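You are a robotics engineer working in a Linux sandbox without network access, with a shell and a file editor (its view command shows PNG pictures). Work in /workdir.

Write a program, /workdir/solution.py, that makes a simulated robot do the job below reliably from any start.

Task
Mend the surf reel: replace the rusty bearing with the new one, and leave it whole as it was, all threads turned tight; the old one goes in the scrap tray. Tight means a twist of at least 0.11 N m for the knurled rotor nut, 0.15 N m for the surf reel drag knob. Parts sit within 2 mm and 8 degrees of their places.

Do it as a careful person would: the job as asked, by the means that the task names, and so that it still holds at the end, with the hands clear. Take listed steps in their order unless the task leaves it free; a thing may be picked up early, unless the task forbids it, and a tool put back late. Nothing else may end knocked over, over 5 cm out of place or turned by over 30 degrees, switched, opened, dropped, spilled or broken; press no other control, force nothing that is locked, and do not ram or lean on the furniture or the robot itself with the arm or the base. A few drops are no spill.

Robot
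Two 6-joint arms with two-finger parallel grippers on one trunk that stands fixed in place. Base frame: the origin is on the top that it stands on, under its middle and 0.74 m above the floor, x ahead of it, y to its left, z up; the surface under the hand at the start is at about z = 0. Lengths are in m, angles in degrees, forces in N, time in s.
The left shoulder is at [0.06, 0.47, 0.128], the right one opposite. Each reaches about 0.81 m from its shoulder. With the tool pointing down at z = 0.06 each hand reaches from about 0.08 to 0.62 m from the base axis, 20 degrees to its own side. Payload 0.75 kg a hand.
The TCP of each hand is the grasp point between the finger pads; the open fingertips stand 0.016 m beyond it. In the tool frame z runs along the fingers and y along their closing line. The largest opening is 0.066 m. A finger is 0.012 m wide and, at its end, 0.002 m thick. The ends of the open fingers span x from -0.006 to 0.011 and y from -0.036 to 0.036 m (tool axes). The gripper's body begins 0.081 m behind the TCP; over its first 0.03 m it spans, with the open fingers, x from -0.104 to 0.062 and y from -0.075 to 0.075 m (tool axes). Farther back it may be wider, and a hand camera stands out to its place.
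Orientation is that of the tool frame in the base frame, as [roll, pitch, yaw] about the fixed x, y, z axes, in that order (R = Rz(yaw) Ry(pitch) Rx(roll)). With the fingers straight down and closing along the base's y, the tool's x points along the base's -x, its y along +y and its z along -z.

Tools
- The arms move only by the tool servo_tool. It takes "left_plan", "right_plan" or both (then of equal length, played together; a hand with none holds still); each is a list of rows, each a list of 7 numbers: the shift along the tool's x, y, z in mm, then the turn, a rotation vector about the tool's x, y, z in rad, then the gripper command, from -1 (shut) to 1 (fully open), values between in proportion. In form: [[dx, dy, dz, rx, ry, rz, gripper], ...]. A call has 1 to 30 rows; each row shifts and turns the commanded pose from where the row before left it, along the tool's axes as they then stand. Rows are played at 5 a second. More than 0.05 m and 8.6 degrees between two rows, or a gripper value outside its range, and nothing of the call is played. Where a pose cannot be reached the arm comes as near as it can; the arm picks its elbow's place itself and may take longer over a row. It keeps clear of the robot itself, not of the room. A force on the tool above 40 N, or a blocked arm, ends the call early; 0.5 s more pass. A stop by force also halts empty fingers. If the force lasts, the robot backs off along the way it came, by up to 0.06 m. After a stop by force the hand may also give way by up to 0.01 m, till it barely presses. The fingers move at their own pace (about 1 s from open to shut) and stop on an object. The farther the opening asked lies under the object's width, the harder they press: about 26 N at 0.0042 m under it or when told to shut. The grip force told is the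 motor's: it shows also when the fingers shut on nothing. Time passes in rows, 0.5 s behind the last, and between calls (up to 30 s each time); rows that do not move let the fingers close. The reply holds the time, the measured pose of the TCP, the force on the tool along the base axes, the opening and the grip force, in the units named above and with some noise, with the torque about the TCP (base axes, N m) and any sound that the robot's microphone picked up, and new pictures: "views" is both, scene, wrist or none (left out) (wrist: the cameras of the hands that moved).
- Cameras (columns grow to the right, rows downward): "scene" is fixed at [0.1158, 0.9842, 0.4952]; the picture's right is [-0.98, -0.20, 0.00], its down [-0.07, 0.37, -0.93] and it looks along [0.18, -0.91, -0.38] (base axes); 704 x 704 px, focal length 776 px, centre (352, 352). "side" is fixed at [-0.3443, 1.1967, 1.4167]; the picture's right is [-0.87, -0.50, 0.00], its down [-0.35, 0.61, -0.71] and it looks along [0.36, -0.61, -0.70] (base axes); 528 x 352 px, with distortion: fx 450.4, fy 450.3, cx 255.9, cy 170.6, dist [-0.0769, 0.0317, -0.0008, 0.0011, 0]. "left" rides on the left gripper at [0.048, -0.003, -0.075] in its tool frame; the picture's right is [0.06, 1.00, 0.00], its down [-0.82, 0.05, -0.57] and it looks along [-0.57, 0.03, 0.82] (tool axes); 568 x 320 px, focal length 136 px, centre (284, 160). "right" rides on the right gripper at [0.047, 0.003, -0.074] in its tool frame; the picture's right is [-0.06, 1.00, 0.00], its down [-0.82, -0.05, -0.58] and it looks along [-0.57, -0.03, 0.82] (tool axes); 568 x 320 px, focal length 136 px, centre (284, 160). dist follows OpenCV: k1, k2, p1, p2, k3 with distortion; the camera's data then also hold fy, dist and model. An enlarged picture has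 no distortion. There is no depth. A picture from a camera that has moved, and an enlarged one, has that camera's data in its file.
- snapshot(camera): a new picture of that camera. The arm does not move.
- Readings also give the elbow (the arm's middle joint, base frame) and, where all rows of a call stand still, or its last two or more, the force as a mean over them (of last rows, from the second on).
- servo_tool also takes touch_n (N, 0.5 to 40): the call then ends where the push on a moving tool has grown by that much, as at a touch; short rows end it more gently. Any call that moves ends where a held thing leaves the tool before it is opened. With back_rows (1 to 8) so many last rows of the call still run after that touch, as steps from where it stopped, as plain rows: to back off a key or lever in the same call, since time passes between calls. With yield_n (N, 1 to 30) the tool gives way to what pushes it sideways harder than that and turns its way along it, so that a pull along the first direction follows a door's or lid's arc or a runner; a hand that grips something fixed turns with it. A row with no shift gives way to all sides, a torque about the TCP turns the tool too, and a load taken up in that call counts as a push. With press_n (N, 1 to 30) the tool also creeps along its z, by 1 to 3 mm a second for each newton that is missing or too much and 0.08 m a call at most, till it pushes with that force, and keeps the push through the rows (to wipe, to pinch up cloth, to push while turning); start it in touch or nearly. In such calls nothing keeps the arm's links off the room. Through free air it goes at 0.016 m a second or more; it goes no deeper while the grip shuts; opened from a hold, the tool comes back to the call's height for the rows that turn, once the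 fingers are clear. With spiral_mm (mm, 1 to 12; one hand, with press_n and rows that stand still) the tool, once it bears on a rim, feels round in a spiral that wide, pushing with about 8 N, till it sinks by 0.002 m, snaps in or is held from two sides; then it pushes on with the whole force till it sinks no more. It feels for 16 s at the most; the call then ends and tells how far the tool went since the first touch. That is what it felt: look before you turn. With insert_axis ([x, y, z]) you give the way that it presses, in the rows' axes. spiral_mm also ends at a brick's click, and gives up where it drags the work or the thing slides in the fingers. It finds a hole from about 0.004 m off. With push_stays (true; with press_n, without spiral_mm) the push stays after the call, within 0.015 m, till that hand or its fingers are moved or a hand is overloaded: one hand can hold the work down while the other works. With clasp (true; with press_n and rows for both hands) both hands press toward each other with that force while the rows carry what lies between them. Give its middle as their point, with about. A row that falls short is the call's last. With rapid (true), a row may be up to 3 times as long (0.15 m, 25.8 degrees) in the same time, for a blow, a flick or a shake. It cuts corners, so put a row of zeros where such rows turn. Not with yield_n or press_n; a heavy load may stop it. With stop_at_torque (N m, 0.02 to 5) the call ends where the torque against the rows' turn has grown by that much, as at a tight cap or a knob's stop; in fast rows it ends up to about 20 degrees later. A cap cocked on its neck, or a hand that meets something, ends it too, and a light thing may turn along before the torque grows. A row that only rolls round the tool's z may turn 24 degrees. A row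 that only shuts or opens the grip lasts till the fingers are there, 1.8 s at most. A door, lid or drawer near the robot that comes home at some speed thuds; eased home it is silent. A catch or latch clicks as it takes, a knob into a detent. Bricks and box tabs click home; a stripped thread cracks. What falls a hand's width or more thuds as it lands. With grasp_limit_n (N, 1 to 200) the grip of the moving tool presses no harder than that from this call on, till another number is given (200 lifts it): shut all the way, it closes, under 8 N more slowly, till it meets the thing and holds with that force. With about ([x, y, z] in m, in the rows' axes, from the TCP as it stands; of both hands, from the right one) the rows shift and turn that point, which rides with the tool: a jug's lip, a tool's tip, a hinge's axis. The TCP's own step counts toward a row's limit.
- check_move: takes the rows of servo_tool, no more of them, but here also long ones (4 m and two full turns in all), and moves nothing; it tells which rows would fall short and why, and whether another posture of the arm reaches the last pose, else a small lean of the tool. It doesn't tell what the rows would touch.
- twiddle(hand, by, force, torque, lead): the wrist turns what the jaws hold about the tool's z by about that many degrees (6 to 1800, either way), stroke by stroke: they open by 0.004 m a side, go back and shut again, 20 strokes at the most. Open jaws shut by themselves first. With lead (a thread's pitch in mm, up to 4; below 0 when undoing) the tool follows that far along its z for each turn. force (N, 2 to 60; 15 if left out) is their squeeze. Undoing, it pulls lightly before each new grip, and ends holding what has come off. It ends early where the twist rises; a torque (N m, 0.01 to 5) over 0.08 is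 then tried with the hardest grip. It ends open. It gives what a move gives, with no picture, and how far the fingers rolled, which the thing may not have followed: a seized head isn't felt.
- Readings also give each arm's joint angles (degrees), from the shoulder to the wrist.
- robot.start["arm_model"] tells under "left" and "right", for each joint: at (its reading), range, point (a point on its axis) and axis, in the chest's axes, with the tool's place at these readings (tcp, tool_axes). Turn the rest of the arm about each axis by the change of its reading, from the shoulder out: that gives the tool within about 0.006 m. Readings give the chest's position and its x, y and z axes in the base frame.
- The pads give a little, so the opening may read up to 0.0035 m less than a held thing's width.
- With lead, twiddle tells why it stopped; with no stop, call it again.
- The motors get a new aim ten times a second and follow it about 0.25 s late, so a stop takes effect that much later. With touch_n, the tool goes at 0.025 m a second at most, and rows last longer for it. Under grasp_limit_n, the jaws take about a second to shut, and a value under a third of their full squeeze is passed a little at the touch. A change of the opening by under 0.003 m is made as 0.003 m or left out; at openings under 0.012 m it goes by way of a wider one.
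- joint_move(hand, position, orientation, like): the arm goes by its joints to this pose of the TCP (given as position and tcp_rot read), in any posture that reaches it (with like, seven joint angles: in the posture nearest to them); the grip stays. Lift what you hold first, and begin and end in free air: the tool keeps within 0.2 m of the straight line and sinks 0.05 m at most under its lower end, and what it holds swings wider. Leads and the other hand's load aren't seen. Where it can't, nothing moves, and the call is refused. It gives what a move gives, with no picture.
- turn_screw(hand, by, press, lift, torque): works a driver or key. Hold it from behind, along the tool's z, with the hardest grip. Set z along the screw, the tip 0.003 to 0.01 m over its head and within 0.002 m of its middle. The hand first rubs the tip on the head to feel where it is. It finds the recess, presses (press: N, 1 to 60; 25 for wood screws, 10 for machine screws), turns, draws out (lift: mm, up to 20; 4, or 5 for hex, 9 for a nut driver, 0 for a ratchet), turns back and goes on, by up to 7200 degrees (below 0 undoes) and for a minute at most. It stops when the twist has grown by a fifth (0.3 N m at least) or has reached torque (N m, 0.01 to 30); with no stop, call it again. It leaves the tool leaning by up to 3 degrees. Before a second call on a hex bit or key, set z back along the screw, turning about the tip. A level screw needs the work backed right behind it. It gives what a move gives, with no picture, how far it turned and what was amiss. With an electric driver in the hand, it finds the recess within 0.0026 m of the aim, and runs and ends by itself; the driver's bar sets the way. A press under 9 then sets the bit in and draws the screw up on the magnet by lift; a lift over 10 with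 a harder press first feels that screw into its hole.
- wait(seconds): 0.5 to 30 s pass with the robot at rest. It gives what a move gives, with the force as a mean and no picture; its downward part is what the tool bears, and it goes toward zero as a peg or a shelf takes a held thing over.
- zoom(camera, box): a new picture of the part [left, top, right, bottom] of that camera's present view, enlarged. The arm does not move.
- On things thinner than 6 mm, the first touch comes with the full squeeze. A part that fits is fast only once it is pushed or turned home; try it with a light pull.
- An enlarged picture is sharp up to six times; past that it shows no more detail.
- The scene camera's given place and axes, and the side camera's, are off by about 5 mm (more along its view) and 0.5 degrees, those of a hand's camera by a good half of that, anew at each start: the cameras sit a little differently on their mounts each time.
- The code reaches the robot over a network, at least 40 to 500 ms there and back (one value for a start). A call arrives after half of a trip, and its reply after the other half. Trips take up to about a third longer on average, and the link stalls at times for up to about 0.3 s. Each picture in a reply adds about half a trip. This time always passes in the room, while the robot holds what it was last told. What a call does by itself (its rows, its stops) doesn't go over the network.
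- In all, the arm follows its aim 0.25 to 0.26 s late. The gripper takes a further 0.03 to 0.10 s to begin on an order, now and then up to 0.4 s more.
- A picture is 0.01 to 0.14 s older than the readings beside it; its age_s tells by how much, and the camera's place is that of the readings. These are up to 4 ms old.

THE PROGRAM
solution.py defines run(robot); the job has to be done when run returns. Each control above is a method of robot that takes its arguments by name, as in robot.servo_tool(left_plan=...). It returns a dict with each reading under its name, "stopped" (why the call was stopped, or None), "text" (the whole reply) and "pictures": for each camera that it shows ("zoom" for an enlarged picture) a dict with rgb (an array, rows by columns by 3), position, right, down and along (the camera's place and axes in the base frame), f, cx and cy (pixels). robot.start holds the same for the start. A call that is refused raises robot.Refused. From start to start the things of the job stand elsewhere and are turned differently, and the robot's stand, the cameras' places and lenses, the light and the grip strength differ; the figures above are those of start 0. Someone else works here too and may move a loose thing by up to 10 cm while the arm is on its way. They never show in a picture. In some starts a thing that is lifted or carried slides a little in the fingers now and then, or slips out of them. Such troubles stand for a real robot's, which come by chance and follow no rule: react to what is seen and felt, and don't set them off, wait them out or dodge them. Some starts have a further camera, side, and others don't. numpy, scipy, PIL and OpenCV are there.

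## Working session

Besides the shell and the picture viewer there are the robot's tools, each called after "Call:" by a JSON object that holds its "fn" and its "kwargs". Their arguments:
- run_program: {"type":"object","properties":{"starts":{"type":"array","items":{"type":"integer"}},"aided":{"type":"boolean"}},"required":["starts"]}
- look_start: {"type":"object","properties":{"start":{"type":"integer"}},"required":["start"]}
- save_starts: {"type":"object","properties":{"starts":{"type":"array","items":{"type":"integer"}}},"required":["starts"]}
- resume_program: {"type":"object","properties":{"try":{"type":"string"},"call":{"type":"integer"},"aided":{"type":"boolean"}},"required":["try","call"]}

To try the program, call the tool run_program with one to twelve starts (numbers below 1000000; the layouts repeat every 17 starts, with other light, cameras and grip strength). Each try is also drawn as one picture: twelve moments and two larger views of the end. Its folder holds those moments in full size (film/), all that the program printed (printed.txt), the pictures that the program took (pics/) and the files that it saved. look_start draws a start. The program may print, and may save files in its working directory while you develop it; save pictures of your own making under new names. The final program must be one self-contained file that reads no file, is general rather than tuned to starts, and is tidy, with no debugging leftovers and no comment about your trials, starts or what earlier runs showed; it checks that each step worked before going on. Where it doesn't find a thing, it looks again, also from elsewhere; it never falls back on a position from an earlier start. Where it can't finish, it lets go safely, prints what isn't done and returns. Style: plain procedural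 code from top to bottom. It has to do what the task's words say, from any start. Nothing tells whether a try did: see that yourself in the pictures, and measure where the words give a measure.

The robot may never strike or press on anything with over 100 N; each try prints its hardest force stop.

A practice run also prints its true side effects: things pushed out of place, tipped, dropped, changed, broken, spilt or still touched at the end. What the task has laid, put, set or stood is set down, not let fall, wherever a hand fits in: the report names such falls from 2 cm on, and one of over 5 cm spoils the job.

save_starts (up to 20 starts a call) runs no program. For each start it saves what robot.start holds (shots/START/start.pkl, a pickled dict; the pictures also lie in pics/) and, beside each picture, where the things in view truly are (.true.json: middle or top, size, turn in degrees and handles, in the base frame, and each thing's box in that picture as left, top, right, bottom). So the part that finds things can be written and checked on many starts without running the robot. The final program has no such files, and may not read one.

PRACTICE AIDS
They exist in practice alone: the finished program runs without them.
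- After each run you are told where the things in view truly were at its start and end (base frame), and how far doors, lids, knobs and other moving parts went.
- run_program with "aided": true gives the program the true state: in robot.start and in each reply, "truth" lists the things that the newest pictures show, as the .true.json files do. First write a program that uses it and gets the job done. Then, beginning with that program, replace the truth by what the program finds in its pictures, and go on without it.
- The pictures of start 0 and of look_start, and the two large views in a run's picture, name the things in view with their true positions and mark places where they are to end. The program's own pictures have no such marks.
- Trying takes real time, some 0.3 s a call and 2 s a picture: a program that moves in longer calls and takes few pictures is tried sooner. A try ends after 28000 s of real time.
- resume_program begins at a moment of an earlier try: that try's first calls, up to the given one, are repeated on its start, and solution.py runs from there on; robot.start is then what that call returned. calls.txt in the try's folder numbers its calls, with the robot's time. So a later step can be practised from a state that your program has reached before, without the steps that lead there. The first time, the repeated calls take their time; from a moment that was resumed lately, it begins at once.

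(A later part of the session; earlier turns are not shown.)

View /workdir/v/a.png

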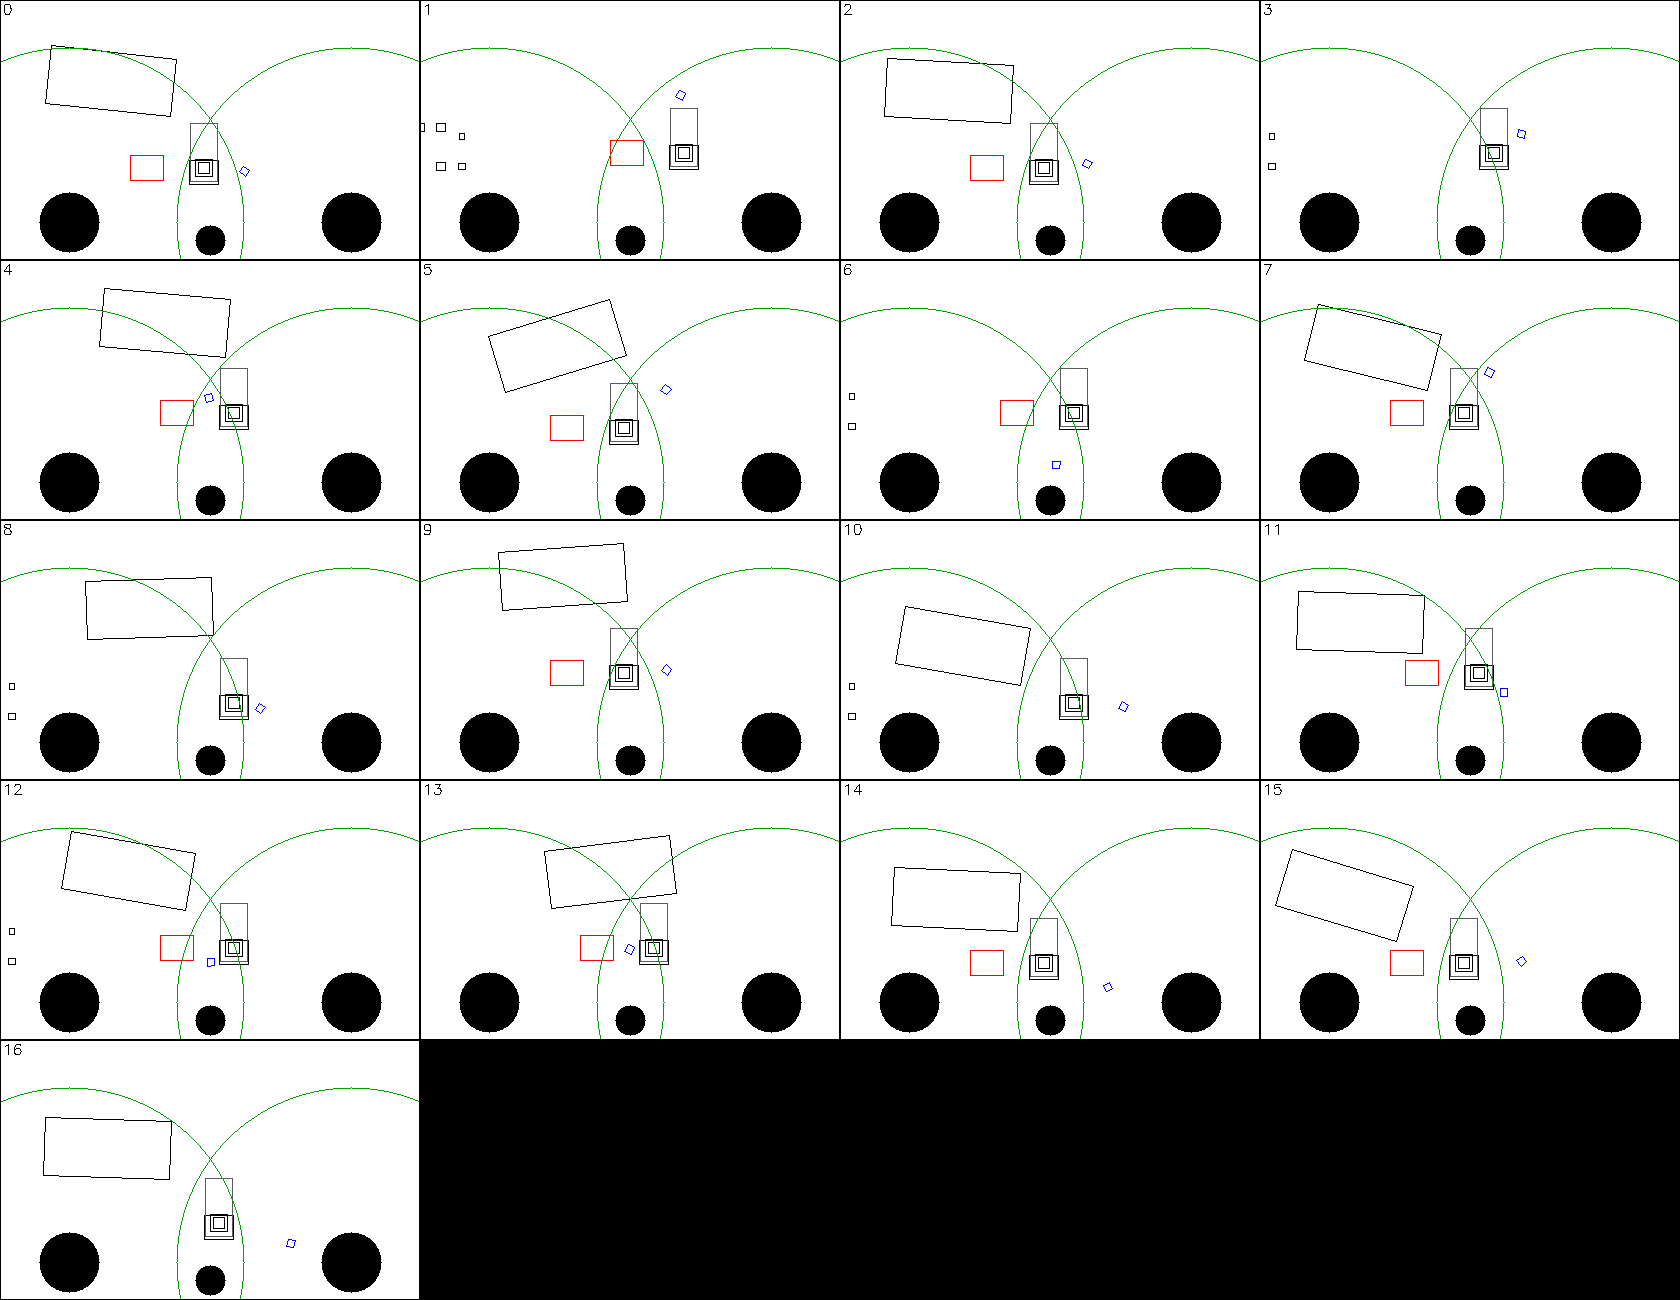

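```bash
cd /workdir && ls && cat mk.sh && cat src/a_base.py src/b_arm.py
```

```text
__pycache__
ba1.py
ba2.py
fing1.py
fing2.py
fits
geo.py
kin1.py
kin2.py
layouts.pkl
lib.py
lib0.py
mk.sh
mont.py
pics
runs
shots
solution.py
src
start0
t.py
ts4.pkl
v
x1.py
x2.py
x3.py
x4.py
#!/bin/bash
# usage: mk.sh main.py
cd /workdir; cat src/a_base.py src/dev.py src/[b-y]_*.py $1 > solution.py; python3 -m py_compile solution.py
"""Replace the rusty bearing of the surf reel and put the reel together again."""
import itertools
from types import SimpleNamespace

import cv2
import numpy as np
from scipy.spatial.transform import Rotation

MM = 0.001
UP = np.array([0.0, 0.0, 1.0])


class GiveUp(Exception):
    """The job cannot be finished."""


class Setback(Exception):
    """A step went wrong and may be tried again."""


# ---------------------------------------------------------------- geometry

def frame(position=(0, 0, 0), rotation=np.eye(3)):
    pose = np.eye(4)
    pose[:3, :3], pose[:3, 3] = rotation, position
    return pose


def turned(vector):
    return cv2.Rodrigues(np.array(vector, float))[0]


def turn_of(rotation):
    return Rotation.from_matrix(rotation).as_rotvec()


def carry(pose, points):
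    return np.asarray(points, float) @ pose[:3, :3].T + pose[:3, 3]


def inverse(pose):
    return frame(-pose[:3, :3].T @ pose[:3, 3], pose[:3, :3].T)


def shifted(pose, shift):
    return frame(pose[:3, 3] + shift, pose[:3, :3])


def nudged(pose, step):
    """The pose shifted by step[:3] and turned about its own origin by step[3:]."""
    return frame(pose[:3, 3] + step[:3], turned(step[3:]) @ pose[:3, :3])


def gap(start, goal):
    return np.r_[goal[:3, 3] - start[:3, 3], turn_of(goal[:3, :3] @ start[:3, :3].T)]


def yawed(degrees):
    return turned(np.radians(degrees) * UP)


def downward(yaw):
    """Fingers straight down, the hand's camera looking along the heading yaw."""
    return yawed(yaw) @ np.diag([-1.0, 1.0, -1.0])


def heading(vector):
    return np.degrees(np.arctan2(vector[1], vector[0]))


def wrapped(degrees, period=360):
    return (degrees + period / 2) % period - period / 2


def circle(count):
    angles = np.linspace(0, 2 * np.pi, count, endpoint=False)
    return np.c_[np.cos(angles), np.sin(angles), np.zeros(count)]


# ---------------------------------------------------------------- arms

JOINTS = [0, 1, 3, 4, 5, 6]
PLAY = np.radians([0.10, 0.70, 0.32, 0.15, 0.22, 0.12])   # half the friction band of each joint
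FULL_WIDTH = 66 * MM
TIP = 16 * MM                                             # fingertips beyond the TCP


def new_hand(robot, name):
    model, chest = robot.start['arm_model'][name], np.array(robot.start['chest position'])
    axes = np.array(model['axis'])[JOINTS]
    hand = SimpleNamespace(
        robot=robot, name=name, grip=1.0, offsets=np.zeros(6), way=np.zeros(6), sag=np.zeros(6), located=False,
        zero=np.radians(model['at'])[JOINTS], limits=np.radians(model['range'])[JOINTS],
        pivots=np.array(model['point'])[JOINTS] + chest, axes=axes / np.linalg.norm(axes, axis=1)[:, None],
        tool=frame(model['tcp'] + chest, Rotation.from_matrix(np.transpose(model['tool_axes'])).as_matrix()))
    note(hand, robot.start)
    hand.sent = hand.joints.copy()
    hand.first_picture = robot.start['pictures'][name]
    hand.told_mount = inverse(forward(hand, hand.joints)[0]) @ camera_pose(hand.first_picture)
    hand.mount = hand.told_mount
    return hand


def forward(hand, joints):
    """Tool pose, Jacobian and joint places at these joint angles."""
    pose, pivots, axes = np.eye(4), np.zeros((6, 3)), np.zeros((6, 3))
    for j in range(6):
        pivots[j], axes[j] = carry(pose, hand.pivots[j]), pose[:3, :3] @ hand.axes[j]
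        turn = turned(hand.axes[j] * (joints[j] - hand.zero[j]))
        pose = pose @ frame(hand.pivots[j] - turn @ hand.pivots[j], turn)
    pose = pose @ hand.tool
    return pose, np.r_[np.cross(axes, pose[:3, 3] - pivots).T, axes.T], pivots


def solve(hand, goal, joints):
    """Joint angles near the given ones that put the tool at the goal, or None."""
    for _ in range(30):
        pose, jacobian, _ = forward(hand, joints)
        miss = gap(pose, goal)
        if np.abs(miss).max() < 1e-5:
            return joints
        step = np.linalg.solve(jacobian.T @ jacobian + 1e-7 * np.eye(6), jacobian.T @ miss)
        joints = joints + step * min(1, 0.4 / np.abs(step).max())
    return None


def note(hand, reply):
    """Take over the readings of a reply."""
    read = frame(reply[hand.name + '_position'],
                 Rotation.from_euler('xyz', reply[hand.name + '_tcp_rot'], degrees=True).as_matrix())
    coarse = np.radians(reply[hand.name + '_joint angles'])[JOINTS]
    fine = solve(hand, read, coarse)
    hand.joints = fine if fine is not None and np.abs(fine - coarse).max() < 0.01 else coarse
    hand.width = reply[hand.name + '_grip_width']
    hand.reply = reply


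def tool_pose(hand):
    """Where the tool truly is, as far as the pictures have told."""
    return forward(hand, hand.joints + hand.offsets)[0]


def play(hand, rows, **options):
    """Play rows; a stop ends the step that asked for them."""
    for first in range(0, len(rows), 30):
        plan = [[float(v) for v in row] for row in rows[first:first + 30]]
        note(hand, hand.robot.servo_tool(**{hand.name + '_plan': plan}, **options))
        if hand.reply['stopped'] or 'short by' in hand.reply['text']:
            log('stopped', hand.reply['stopped'], [l for l in hand.reply['text'].split('\n') if 'short' in l])  # DEV
            hand.sent, hand.way = hand.joints.copy(), np.zeros(6)
            raise Setback(hand.reply['stopped'] or 'the arm fell short')


def still(hand, count=1):
    return [[0] * 6 + [hand.grip]] * count


def command(hand, aims, rest=1, **options):
    """Send the motors through these joint angles."""
    rows = []
    for aim in aims:
        step = inverse(forward(hand, hand.sent)[0]) @ forward(hand, aim)[0]
        rows.append([*step[:3, 3] / MM, *turn_of(step[:3, :3]), hand.grip])
        hand.sent = aim
    play(hand, rows + still(hand, rest), **options)


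def follow(hand, path, rest=1, **options):
    """Drive the joints through the path, leading each by its friction band where it turns round."""
    lag, turning_point, aims = hand.sent - hand.joints, hand.joints.copy(), []
    for joints in path:
        moved = np.abs(joints - turning_point) > np.radians(0.04)
        way = np.where(moved, np.sign(joints - turning_point), hand.way)
        lag += (way - hand.way) * PLAY
        turning_point[moved], hand.way = joints[moved], way
        aims.append(joints + lag)
    command(hand, aims, rest, **options)


def relax(hand):
    """Stop pushing on whatever the tool touches."""
    hand.way = np.zeros(6)
    command(hand, [hand.joints + hand.sag])


def roll(hand, degrees, sink=0.0, **options):
    """Turn about the tool's own axis, clockwise from above, and advance along it."""
    count = int(np.ceil(abs(degrees) / 23))
    goal = forward(hand, hand.sent)[0] @ frame([0, 0, sink], yawed(degrees))
    hand.sent = solve(hand, goal, hand.sent + np.radians([0, 0, 0, 0, 0, degrees]))
    play(hand, [[0, 0, sink / MM / count, 0, 0, np.radians(degrees / count), hand.grip]] * count, **options)


def line_to(hand, goal, stride):
    """Joint path that takes the tool straight to the goal, or None where it is out of reach."""
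    start, joints = tool_pose(hand), hand.joints + hand.offsets
    way = gap(start, goal)
    end = solve(hand, goal, posture_for(hand, goal))
    if end is None:
        return None
    roll = wrapped(heading(goal[:3, 1]) - heading(start[:3, 1]))
    joint_roll = np.degrees((end - joints) @ forward(hand, joints)[1][5])
    roll += 360 * round((joint_roll - roll) / 360)
    lean = turn_of(yawed(-roll) @ goal[:3, :3] @ start[:3, :3].T)
    count = int(np.ceil(max(np.linalg.norm(way[:3]) / stride, np.hypot(roll, np.degrees(np.linalg.norm(lean))) / 6.2, 1)))
    path = []
    for part in np.arange(1, count + 1) / count:
        pose = frame(start[:3, 3] + part * way[:3], yawed(part * roll) @ turned(part * lean) @ start[:3, :3])
        joints = solve(hand, pose, joints)
        if joints is None:
            return None
        path.append(joints - hand.offsets)
    return path


def posture_for(hand, goal):
    """Elbow-up joint angles about right for the goal."""
    sign = hand.axes[0, 2]
    swing = heading(carry(goal, [0, 0, -0.2]) - hand.pivots[1])
    roll = wrapped(swing - heading(goal[:3, 1]) + 90)
    return np.radians([sign * swing, 10, 70, 0, 100, -np.sign(hand.axes[5, 2]) * roll])


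def move(hand, goal, stride=0.035, **options):
    path = line_to(hand, goal, stride)
    if path is None:
        raise GiveUp('the %s hand cannot reach %s' % (hand.name, goal[:3, 3].round(3)))
    follow(hand, path, **options)


def settle(hand, goal, across=0.5 * MM, height=1.5 * MM, tilt=0.8, tries=8):
    """Close in on a nearby goal; the sticky wrist is left alone while the tilt is good enough."""
    for attempt in range(tries + 1):
        pose, jacobian, _ = forward(hand, hand.joints + hand.offsets)
        miss = gap(pose, goal)
        askew = np.degrees(np.linalg.norm(miss[3:5])) > tilt or np.degrees(abs(miss[5])) > 1.5
        level = abs(miss[2]) < height
        if np.linalg.norm(miss[:2]) < across and level and not askew:
            hand.sag = hand.sent - hand.joints - hand.way * PLAY
            log('settled', attempt, (miss[:3] / MM).round(1), np.degrees(miss[3:]).round(1))  # DEV
            return True
        if attempt == tries:
            break
        step = np.zeros(6)
        if askew:
            step = np.linalg.solve(jacobian, miss)
        else:
            weight = np.array([1, 1, 0.15 if level else 1])
            lever = jacobian[:3, :3] * weight[:, None]
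            step[:3] = np.linalg.solve(lever.T @ lever + np.diag([1e-5, 2e-3 if level else 1e-4, 1e-4]),
                                       lever.T @ (miss[:3] * weight))
        step *= min(1, np.radians(2.5) / np.abs(step).max())
        follow(hand, [hand.joints + step], rest=1)
    log('NOT settled', (miss[:3] / MM).round(1), np.degrees(miss[3:]).round(1))  # DEV
    return False


def set_width(hand, width, **options):
    hand.grip = float(np.clip(2 * width / FULL_WIDTH - 1, -1, 1))
    play(hand, still(hand, 3), **options)
```

```bash
cd /workdir && cat src/c_see.py src/d_stand.py
```

```text
# ---------------------------------------------------------------- pictures

RED, BLUE, GREY = np.array([1.0, 0, 0]), np.array([0, 0, 1.0]), np.ones(3) / 3


def camera_pose(picture):
    axes = np.c_[picture['right'], picture['down'], picture['along']]
    return frame(picture['position'], Rotation.from_matrix(axes).as_matrix())


def view_of(hand, picture):
    """A picture of the hand's camera with the camera's true pose."""
    joints = solve(hand, camera_pose(picture) @ inverse(hand.told_mount), hand.joints)
    joints = hand.joints if joints is None else joints
    tool = forward(hand, joints + hand.offsets)[0]
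    return SimpleNamespace(
        rgb=cv2.GaussianBlur(np.asarray(picture['rgb'], np.float32), (0, 0), 0.8), joints=joints, tool=tool,
        pose=tool @ hand.mount, f=picture['f'], centre=np.array([picture['cx'], picture['cy']]) - 0.5)


def project(view, points, pose=None):
    local = carry(inverse(view.pose if pose is None else pose), points)
    return view.centre + view.f * local[..., :2] / np.maximum(local[..., 2:], 0.005)


def look(hand, points=None, margin=5):
    """A new picture, enlarged round the points if there are any."""
    if points is None:
        return keep(hand, view_of(hand, hand.robot.snapshot(camera=hand.name)['pictures'][hand.name]))
    whole = hand.first_picture
    size = np.array(whole['rgb'].shape[1::-1])
    pixels = project(SimpleNamespace(pose=tool_pose(hand) @ hand.mount, f=whole['f'],
                                     centre=np.array([whole['cx'], whole['cy']])), points)
    low, high = np.clip(pixels.min(0) - margin, 0, size), np.clip(pixels.max(0) + margin, 0, size)
    half = size / 2 * np.clip(((high - low) / size).max(), 1 / 6, 1)
    middle = np.clip((low + high) / 2, half, size - half)
    box = [int(round(v)) for v in (*(middle - half), *(middle + half))]
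    return keep(hand, view_of(hand, hand.robot.zoom(camera=hand.name, box=box)['pictures']['zoom']))


def colours(view, pixels):
    """Colours at the pixels, NaN outside the picture."""
    grid = np.clip(pixels, -9999, 9999).astype(np.float32).reshape(-1, pixels.shape[-2], 2)
    found = cv2.remap(view.rgb, grid, None, cv2.INTER_LINEAR, borderValue=(np.nan,) * 3)
    return found.reshape(*pixels.shape[:-1], 3)


def woodiness(rgb):
    return (rgb[..., 0] - rgb[..., 2]) / (rgb[..., 0] + rgb[..., 2] + 12)


def plan_view(view, middle, half, step):
    """The picture redrawn on the level plane through middle: rows along x, columns along y."""
    ticks = np.arange(-round(half / step), round(half / step) + 1) * step
    points = np.stack(np.meshgrid(ticks, ticks, [0.0], indexing='ij'), -1)[:, :, 0] + middle
    return colours(view, project(view, points)), points


def edge(points, along, rising, channel):
    """Rows of an outline: a point, the edge's direction, the side where the channel is brighter, the channel."""
    return np.hstack(np.broadcast_arrays(np.asarray(points, float), along, rising, channel))


def ring_edge(middle, radius, count, sign, channel):
    """A level circle; sign 1 where it is brighter outside."""
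    outward = circle(count)
    return edge(middle + radius * outward, np.cross(UP, outward), sign * outward, channel)


def edge_pixels(view, outline, camera):
    points = outline[:, :3]
    pixels = project(view, points, camera)
    along = project(view, points + 1e-5 * outline[:, 3:6], camera) - pixels
    normals = along[:, ::-1] * [-1, 1] / (np.linalg.norm(along, axis=1)[:, None] + 1e-12)
    rising = project(view, points + 1e-5 * outline[:, 6:9], camera) - pixels
    return pixels, normals * np.sign((rising * normals).sum(1))[:, None]


def nearest_edges(view, outline, pixels, normals, reach):
    """For each outline point, the distance along its normal to the best edge, and whether there is one."""
    steps = np.arange(-reach - 1, reach + 1.01, 0.5)
    profile = colours(view, pixels[:, None] + steps[:, None] * normals[:, None])
    profile = (profile * outline[:, None, 9:]).sum(2)
    slope, steps = np.nan_to_num(profile[:, 2:] - profile[:, :-2], nan=-999), steps[1:-1]
    best = np.clip((slope * np.exp(-0.5 * (steps / reach) ** 2)).argmax(1), 1, len(steps) - 2)
    before, peak, after = (slope[np.arange(len(best)), best + k] for k in (-1, 0, 1))
    found = (peak > 3) & (peak >= before) & (peak >= after) & (before > -999) & (after > -999)
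    return steps[best] + 0.25 * np.clip((before - after) / (before - 2 * peak + after - 1e-9), -2, 2), found


def fit_outline(view, outline, camera_at, spread, reaches, start=None):
    """Fit the parameters of camera_at(parameters), the camera's pose in the outline's frame, to the edges.

    spread is how far each parameter is expected to lie from zero. Gives the parameters, which outline
    points lie on an edge, and the covariance of the parameters.
    """
    spread = np.array(spread, float)
    values = np.zeros(len(spread)) if start is None else start / spread
    for reach in reaches:
        pixels, normals = edge_pixels(view, outline, camera_at(values * spread))
        distance, found = nearest_edges(view, outline, pixels, normals, reach)
        slopes = np.transpose([((project(view, outline[:, :3], camera_at((values + step) * spread)) - pixels)
                                * normals).sum(1) / 1e-3 for step in np.eye(len(spread)) * 1e-3])
        change = np.zeros(len(spread))
        for scale in np.geomspace(reach, max(reach / 8, 0.5), 8):
            weights = found / (1 + ((distance - slopes @ change) / scale) ** 2) ** 2 / max(scale, 1) ** 2
            normal = slopes.T @ (weights[:, None] * slopes) + np.eye(len(spread))
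            change = np.linalg.solve(normal, slopes.T @ (weights * distance) - values)
        values = values + change
    return values * spread, found & (np.abs(distance - slopes @ change) < 1), np.linalg.inv(normal) * np.outer(spread, spread)


def contrast(view, outline, pixels, normals, reach):
    """How well edges stand at the pixels, for any number of leading axes."""
    sides = [(colours(view, pixels + k * reach * normals) * outline[:, 9:]).sum(-1) for k in (1, -1)]
    return np.tanh(np.nan_to_num(sides[0] - sides[1]) / 25).mean(-1)


def finger_outline(width):
    edges = []
    for side in (-1, 1):
        near = np.array([8.34 * MM, side * (width / 2 - 0.13 * MM), TIP])
        for start, way, lengths, rising in (
                (near + [0, side * 2.13 * MM, 0], [0.21, side * 0.417, -1], np.linspace(1, 14, 14), [1, 0, 0]),
                (near, [-1, 0, 0], np.linspace(1.2, 8.6, 10), [0, -side, 0]),
                (near - [9.82 * MM, 0, 0], [-0.357, side * 0.1, -1], np.linspace(1.5, 30, 14), [0, -side, 0])):
            edges.append(edge(start + np.outer(lengths * MM, way), way, rising, GREY))
    return np.vstack(edges)


def calibrate_mount(hand):
    """Find how the camera sits on the gripper from the outline of the open fingers."""
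    outline = finger_outline(hand.width)
    view = look(hand, carry(tool_pose(hand), outline[:, :3]), 16)
    pixels, normals = edge_pixels(view, outline, hand.told_mount)
    shifts = np.array(list(itertools.product(range(-10, 11), range(-10, 11), range(-10, 11, 2)))) * MM
    scores = contrast(view, outline, project(view, outline[:, :3] - shifts[:, None], hand.told_mount), normals, 4)
    step, good, _ = fit_outline(view, outline, lambda s: nudged(hand.told_mount, s), [4 * MM] * 3 + [0.004] * 3,
                                (6, 4, 3, 3), np.r_[shifts[scores.argmax()], 0, 0, 0])
    log('mount', hand.name, (step[:3] / MM).round(1), np.degrees(step[3:]).round(2), good.mean().round(2))  # DEV
    draw(view, outline, nudged(hand.told_mount, step), good, 'mount')  # DEV
    hand.mount = nudged(hand.told_mount, step)
    return good.mean() > 0.7


# ---------------------------------------------------------------- the stand

PLATE = np.array([[-43.7, -45.1], [146.7, -45.1], [146.7, 45.1], [-43.7, 45.1]]) * MM    # the shaft stands at the origin
PLATE_TOP = 7.1 * MM
SCREWS = np.array([[x, y, 9] for x in (-34.7, 137.7) for y in (-36.1, 36.1)]) * MM
OFFSET_SPREAD = np.radians([0.6, 0.8, 0.8, 2.5, 2.5, 2.0])


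def plate_outline(eye):
    edges = [ring_edge(screw, 4.35 * MM, 12, -1, BLUE) for screw in SCREWS]
    for start, end in zip(PLATE, np.roll(PLATE, -1, 0)):
        along = np.r_[end - start, 0] / np.linalg.norm(end - start)
        outward = np.cross(along, UP)
        start = np.r_[start, 0 if (eye[:2] - start) @ outward[:2] > 0 else PLATE_TOP]
        lengths = np.arange(3 * MM, np.linalg.norm(end - start[:2]) - 2 * MM, 4.5 * MM)
        edges.append(edge(start + np.outer(lengths, along), along, outward, RED - BLUE))
    return np.vstack(edges)


def reel_top_outline():
    return np.vstack([ring_edge(163.5 * MM * UP, 28.93 * MM, 40, -1, BLUE), ring_edge(165 * MM * UP, 23.65 * MM, 40, 1, BLUE),
                      ring_edge(167.7 * MM * UP, 16.35 * MM, 30, -1, BLUE)])


def match_plate(view, middle, yaws):
    """Pose of the plate in the plan view of a camera whose tilt is not yet known."""
    rgb, points = plan_view(view, np.r_[middle[:2], PLATE_TOP], 0.22, 2 * MM)
    wood = np.nan_to_num(np.clip((woodiness(rgb) - 0.16) / 0.06, -1, 1)).astype(np.float32)
    ticks = np.arange(-82, 83) * 2 * MM
    grid = np.stack(np.meshgrid(ticks, ticks, indexing='ij'), -1)
    best = (-np.inf, None)
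    for yaw in yaws:
        outside = (np.abs(grid @ yawed(yaw)[:2, :2] - PLATE.mean(0)) - np.ptp(PLATE, axis=0) / 2).max(-1)
        pattern = (np.clip(outside / (2 * MM), -1, 1) * (np.abs(outside) < 12 * MM)).astype(np.float32)
        scores = cv2.matchTemplate(wood, pattern, cv2.TM_CCORR) / np.abs(pattern).sum()
        row, column = np.unravel_index(scores.argmax(), scores.shape)
        if scores.max() > best[0]:
            best = scores.max(), frame(points[row + 82, column + 82] * [1, 1, 0], yawed(yaw))
    log('plate match', round(float(best[0]), 2), best[1][:2, 3], heading(best[1][:3, 0]))  # DEV
    return best[1]


def fit_stand(view, camera, tops, reaches):
    """The camera's pose in the stand's frame and its covariance, or None if the stand isn't seen well."""
    plate = plate_outline(camera[:3, 3])
    outline = np.vstack([plate] + tops)
    step, good, covariance = fit_outline(view, outline, lambda s: nudged(camera, s),
                                         [reaches[0] * MM] * 3 + [reaches[0] * 0.004] * 3, reaches)
    draw(view, outline, nudged(camera, step), good, 'stand')  # DEV
    log('stand fit', view.n, good[:48].sum(), good[48:len(plate)].sum(), good[len(plate):].sum(), (step[:3] / MM).round(1), np.degrees(step[3:]).round(2))  # DEV
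    return (nudged(camera, step), covariance) if good[:len(plate)].sum() >= 45 else None


def stand_box(stand, top):
    return carry(stand, np.r_[np.c_[PLATE, np.zeros(4)], top * UP + 0.03 * circle(8)])


def first_sight(hand, rough, yaws, tops):
    """A view of the stand and the camera's pose in the stand's frame, from a rough place alone."""
    view = look(hand, stand_box(rough, 0.165), 22)
    camera = inverse(match_plate(view, rough[:3, 3], yaws)) @ view.pose
    fitted = fit_stand(view, camera, [], (10, 8, 6, 4, 3, 3))
    if fitted and tops:
        fitted = fit_stand(view, fitted[0], tops, (6, 4, 3, 3))
    return view, fitted and fitted[0]


def place_stand(hand, view, camera):
    """The stand's pose in the base frame that needs the least joint offsets to explain the view."""
    seen = forward(hand, view.joints)[0] @ hand.mount @ inverse(camera)
    values = np.r_[np.zeros(6), seen[:2, 3], np.radians(heading(seen[:3, 0]))]
    for _ in range(4):
        stand = frame([*values[6:8], 0], turned(values[8] * UP))
        wanted = stand @ camera @ inverse(hand.mount)
        pose, jacobian, _ = forward(hand, view.joints + values[:6])
        slide = np.c_[np.eye(6)[:, :2], np.r_[np.cross(UP, wanted[:3, 3] - stand[:3, 3]), UP]]
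        weight = 1 / np.array([2 * MM] * 3 + [0.002] * 3)
        rows = np.r_[np.c_[jacobian, -slide] * weight[:, None], np.eye(9)[:6] / OFFSET_SPREAD[:, None]]
        values += np.linalg.lstsq(rows, np.r_[gap(pose, wanted) * weight, -values[:6] / OFFSET_SPREAD], rcond=None)[0]
    return frame([*values[6:8], 0], turned(values[8] * UP))


def adopt(hand, view, camera):
    """Correct the hand's joint offsets so that the view's camera has this pose in the base frame."""
    joints = solve(hand, camera @ inverse(hand.mount), view.joints + hand.offsets)
    if joints is None:
        return False
    hand.offsets, hand.located = joints - view.joints, True
    view.pose, view.tool = camera, camera @ inverse(hand.mount)
    return True


def locate(hand, stand, tops, top=0.165):
    """Correct the hand's pose by a new look at the stand."""
    view = look(hand, stand_box(stand, top))
    fitted = fit_stand(view, inverse(stand) @ view.pose, tops, (8, 5, 3, 3))
    return view if fitted and adopt(hand, view, stand @ fitted[0]) else None
```

```bash
cd /workdir && cat src/dev.py x1.py x3.py lib.py
```

```text
# DEV helpers
import pickle, os
np.set_printoptions(precision=4, suppress=True, linewidth=170)
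DEV = SimpleNamespace(n=0, robot=None, clock=0, views=[])
def log(*a):
    print(*a, flush=True)
def keep(hand, view):
    DEV.n += 1; view.n = DEV.n
    if DEV.robot is not None:
        os.makedirs('views', exist_ok=True)
        d = dict(view.__dict__); d['rgb'] = np.round(view.rgb).astype(np.uint8); d.update(hand=hand.name, width=hand.width, mount=hand.mount, offsets=hand.offsets)
        pickle.dump(d, open('views/%03d.pkl' % DEV.n, 'wb'))
    return view
def draw(view, outline, camera, good, tag):
    im = np.ascontiguousarray(view.rgb[:, :, ::-1]).astype(np.uint8)
    for u, g in zip(project(view, outline[:, :3], camera), good):
        if np.abs(u).max() < 5000: cv2.circle(im, tuple(int(k) for k in u * 16), 12, (0, 255, 0) if g else (0, 0, 255), -1, cv2.LINE_AA, 4)
    os.makedirs('fits', exist_ok=True); cv2.imwrite('fits/%03d_%s.jpg' % (getattr(view, 'n', 0), tag), im)
def truth(reply, name):
    T = reply['truth']; T = T['things'] if isinstance(T, dict) else T
    return next((t for t in T if t['name'] == name), None)
def show(tag, hand):
    r = hand.reply; h = hand.name; T = tool_pose(hand)
    log(tag, 't', r['clock'], 'p', (T[:3, 3] / MM).round(1), 'tilt', np.degrees(T[:2, 2]).round(1), 'yaw', round(heading(T[:3, 1]) - 90, 1), 'F', r[h + '_wrist_force'], 'T', r[h + '_ft_torque'], 'w', r[h + '_grip_width'], r[h + '_finger_force'], r['stopped'] or '', extra(r))
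def extra(r):
    return [l for l in r['text'].split('\n') if not l.startswith(('left_', 'right_', 'clock', 'chest', 'left joints', 'right joints'))]
def save_state(name, **k):
    def strip(v):
        return SimpleNamespace(**{a: b for a, b in v.__dict__.items() if a not in ('robot', 'reply')}) if hasattr(v, 'robot') else v
    pickle.dump({a: strip(b) for a, b in k.items()}, open(name + '.pkl', 'wb'))
def load_state(robot, path):
    d = pickle.load(open('/workdir/runs/' + path + '.pkl', 'rb'))
    for v in d.values():
        if hasattr(v, 'told_mount'):
            v.robot = robot; note(v, robot.start)
    return d
def scene_zoom(robot, point, half=0.06, camera='scene'):
    c = DEV.scene; d = np.array(point) - c['position']; z = d @ c['along']
    u, v, k = c['cx'] + c['f'] * (d @ c['right']) / z, c['cy'] + c['f'] * (d @ c['down']) / z, c['f'] * half / z
    return robot.zoom(camera='scene', box=[int(max(0, u - k)), int(max(0, v - k)), int(min(704, u + k)), int(min(704, v + k))])


def tr(robot,stand,names,z=.17,half=.04):
    zz=scene_zoom(robot,carry(stand,[0,0,z]),half)
    for n in names:
        t=truth(zz,n); log('   ',n,t and (t['centre'],t['size'],t['yaw'],t['tilt'],t['foot_top_z']))
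    return zz
def resume(robot,path,start):
    DEV.robot=robot; DEV.scene=pickle.load(open('/workdir/shots/%d/start.pkl'%start,'rb'))['pictures']['scene']
    d=load_state(robot,path)
    for v in d.values():
        if hasattr(v,'told_mount') and not hasattr(v,'first_picture'): v.first_picture=pickle.load(open('/workdir/shots/%d/start.pkl'%start,'rb'))['pictures'][v.name]
    return d
def go(h,g,stride=.035,**k):
    move(h,g,stride); settle(h,g,**k)
def alltruth(zz):
    for t in zz['truth']:
        if t.get('centre') and t['centre'][1]<.5: log('     T',t['name'],t.get('centre'),t.get('size'),t.get('yaw'),t.get('tilt'),t.get('foot_top_z'))
def roll0(h,deg,rise=0,step=24,**o):
    n=int(np.ceil(abs(deg)/step))
    return play(h,[[0,0,-rise/MM/n,0,0,np.radians(deg/n),h.grip]]*n,**o)
def putdown0(h,spot,z,width,yaw=0):
    go(h,frame(spot+[0,0,.23],downward(yaw)),across=2*MM,height=4*MM)
    go(h,frame(spot+[0,0,z+.012],downward(yaw)),across=1*MM)
    for dz in (.006,.003,.001,-.001,-.003,-.005):
        move(h,frame(spot+[0,0,z+dz],downward(yaw)),.004,rest=2); show('down',h)
        if h.reply[h.name+'_wrist_force'][2]>5: break
    set_width(h,width); move(h,frame(spot+[0,0,z+.03],downward(yaw)),.01); look(h,spot+.03*circle(8))
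    go(h,frame(spot+[0,0,.23],downward(yaw)),across=2*MM,height=4*MM)
def park(h):
    move(h, frame([0.3, np.sign(h.pivots[0,1])*0.47, 0.33], downward(0)))
def begin(robot):
    DEV.robot=robot; DEV.scene=robot.start['pictures']['scene']
    R, L = new_hand(robot,'right'), new_hand(robot,'left')
    c=np.array(truth(robot.start,'surf reel spool')['centre'])*[1,1,0]
    h,o=(R,L) if c[1]<0 else (L,R)
    park(o); note(h,o.reply); calibrate_mount(h)
    g=frame(c+[0,0,.25],downward(0)); move(h,g); settle(h,g,2*MM,4*MM)
    view,cam=first_sight(h,frame(c),range(-12,13,3),[reel_top_outline()])
    stand=place_stand(h,view,cam); adopt(h,view,stand@cam); log('stand',stand[:3,3],heading(stand[:3,0]),np.degrees(h.offsets).round(2))
    return h,o,stand
def run(robot):
    h,o,stand=begin(robot)
    at=lambda p,yaw: stand@frame(np.array(p)*MM,downward(yaw))
    for p,yaw in [((0,0,215),0),((0,0,200),0),((0,0,215),90),((0,0,200),90)]:
        g=at(p,yaw); move(h,g); log((gap(tool_pose(h),g)[:3]/MM).round(1)); settle(h,g); locate(h,stand,[reel_top_outline()]); settle(h,g)
    set_width(h,0.046)
    g=at((0,0,187),90); move(h,g,0.005); settle(h,g,height=1*MM); show('at wing',h)
    save_state('s1',h=h,stand=stand)
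    set_width(h,0,grasp_limit_n=10); show('shut',h)
    scene_zoom(robot,carry(stand,[0,0,.17]),.04); look(h,carry(stand,.165*UP+.03*circle(8)))
    set_width(h,0.046)
    g=at((0,0,182),90); move(h,g,0.005); settle(h,g,height=.7*MM); show('at rim',h)
    set_width(h,0,grasp_limit_n=10); show('shut',h)
    scene_zoom(robot,carry(stand,[0,0,.17]),.04); look(h,carry(stand,.165*UP+.03*circle(8)))
exec(open('/workdir/x1.py').read().split('def run(')[0])
K,S,W,N,R,B='surf reel drag knob','surf reel spool','red shim washer','knurled rotor nut','reel rotor','rusty bearing'
def grab(h,lo,hi):
    set_width(h,0); show('grab',h)
    if not lo<h.width<hi: raise GiveUp('bad width')
def tug(h):
    before,sent,way=tool_pose(h),h.sent,h.way
    move(h,shifted(before,6*MM*UP),2*MM,rest=2); show('tug',h)
    if tool_pose(h)[2,3]-before[2,3]>3.5*MM: return True
    h.way=way; command(h,[sent]); return False
def lift(h,z):
    T=tool_pose(h); g=shifted(T,(z-T[2,3])*UP); move(h,g,4*MM); show('lifted',h)
def unscrew(h,stand,stroke,pitch,open_w,lo,hi,first,name):
    for k in range(30):
        grab(h,lo,hi); roll(h,-stroke,-pitch*stroke/360)
        if k>=first:
            tr(h.robot,stand,[name,R],z=.14,half=.04)
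            if tug(h): log('OFF after',(k+1)*stroke); return
        set_width(h,open_w); roll(h,stroke)
def run(robot):
    h,o,stand=begin(robot)
    at=lambda p,yaw,x=0: stand@frame(np.array(p)*MM,downward(yaw))@frame([-x*MM,0,0])
    set_width(h,.046); go(h,at((0,0,205),-90)); locate(h,stand,[reel_top_outline()]); go(h,at((0,0,187),-90),.005,height=1*MM)
    unscrew(h,stand,180,1*MM,.048,.004,.009,6,K); lift(h,.22)
    putdown0(h,np.array([.38,-.40,0]),.027,.03)
    set_width(h,.066); go(h,at((0,0,200),90)); locate(h,stand,[reel_top_outline()[:80]]); go(h,at((0,0,171),90,1),.005,height=1*MM)
    grab(h,.054,.06); look(h,carry(stand,.165*UP+.03*circle(8))); lift(h,.235); putdown0(h,np.array([.30,-.40,0]),.054,.066)
    set_width(h,.03); go(h,at((0,0,200),90)); locate(h,stand,[]); go(h,at((0,0,153.5),90,3),.005,height=.7*MM)
    grab(h,.016,.02); look(h,carry(stand,.14*UP+.015*circle(8))); lift(h,.2); putdown0(h,np.array([.38,-.47,0]),.0165,.035)
    set_width(h,.033); go(h,at((0,0,200),-90)); locate(h,stand,[]); go(h,at((0,0,144),-90),.005,height=.7*MM)
    unscrew(h,stand,180,1.25*MM,.033,.022,.026,13,N); lift(h,.2); tr(robot,stand,[],z=.135,half=.025)
    putdown0(h,np.array([.38,-.53,0]),.019,.04)
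    set_width(h,.054)
    for yaw in (0,90):
        go(h,at((0,0,200),yaw)); locate(h,stand,[]); look(h,carry(stand,np.r_[.12*UP+.02*circle(8),[[0,0,.17]]]))
    yaw=90+truth(tr(robot,stand,[R]),R)['yaw']+90
    go(h,at((0,0,150),yaw,2),.01); go(h,at((0,0,125),yaw,2),.005); show('at rotor',h)
    grab(h,.035,.05); tr(robot,stand,[R],z=.12,half=.06); look(h,carry(stand,.124*UP+.03*circle(8)))
    for z in (.14,.17,.225):
        lift(h,z); tr(robot,stand,[R],z=.13,half=.07)
    look(h)
    putdown0(h,np.array([.28,-.52,0]),.043,.06,90)
    go(h,at((0,0,200),0)); alltruth(tr(robot,stand,[],z=.125,half=.06)); tr(robot,stand,[],z=.09,half=.02); tr(robot,stand,[],z=.135,half=.02);  tr(robot,stand,[],z=.16,half=.015)
    for yaw in (-90,0,90):
        go(h,at((0,0,200),yaw)); locate(h,stand,[]); look(h,carry(stand,np.r_[.09*UP+.02*circle(8),[[0,0,.17]]]))
    save_state('s7',h=h,stand=stand)
# offline access to the library
import glob
for f in ['src/a_base.py','src/dev.py']+sorted(glob.glob('/workdir/src/[b-y]_*.py')):
    exec(compile(open('/workdir/'+f if not f.startswith('/') else f).read(),f,'exec'))
def loadview(p):
    d=pickle.load(open(p,'rb')); d['rgb']=d['rgb'].astype(np.float32); return SimpleNamespace(**d)
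def picview(p):
    return SimpleNamespace(rgb=np.asarray(p['rgb'],np.float32),pose=camera_pose(p),f=p['f'],centre=np.array([p['cx'],p['cy']])-.5)
def bgr(v,s=1):
    return cv2.resize(np.ascontiguousarray(np.clip(np.nan_to_num(v[:,:,::-1]),0,255).astype(np.uint8)),None,fx=s,fy=s,interpolation=cv2.INTER_CUBIC)
```

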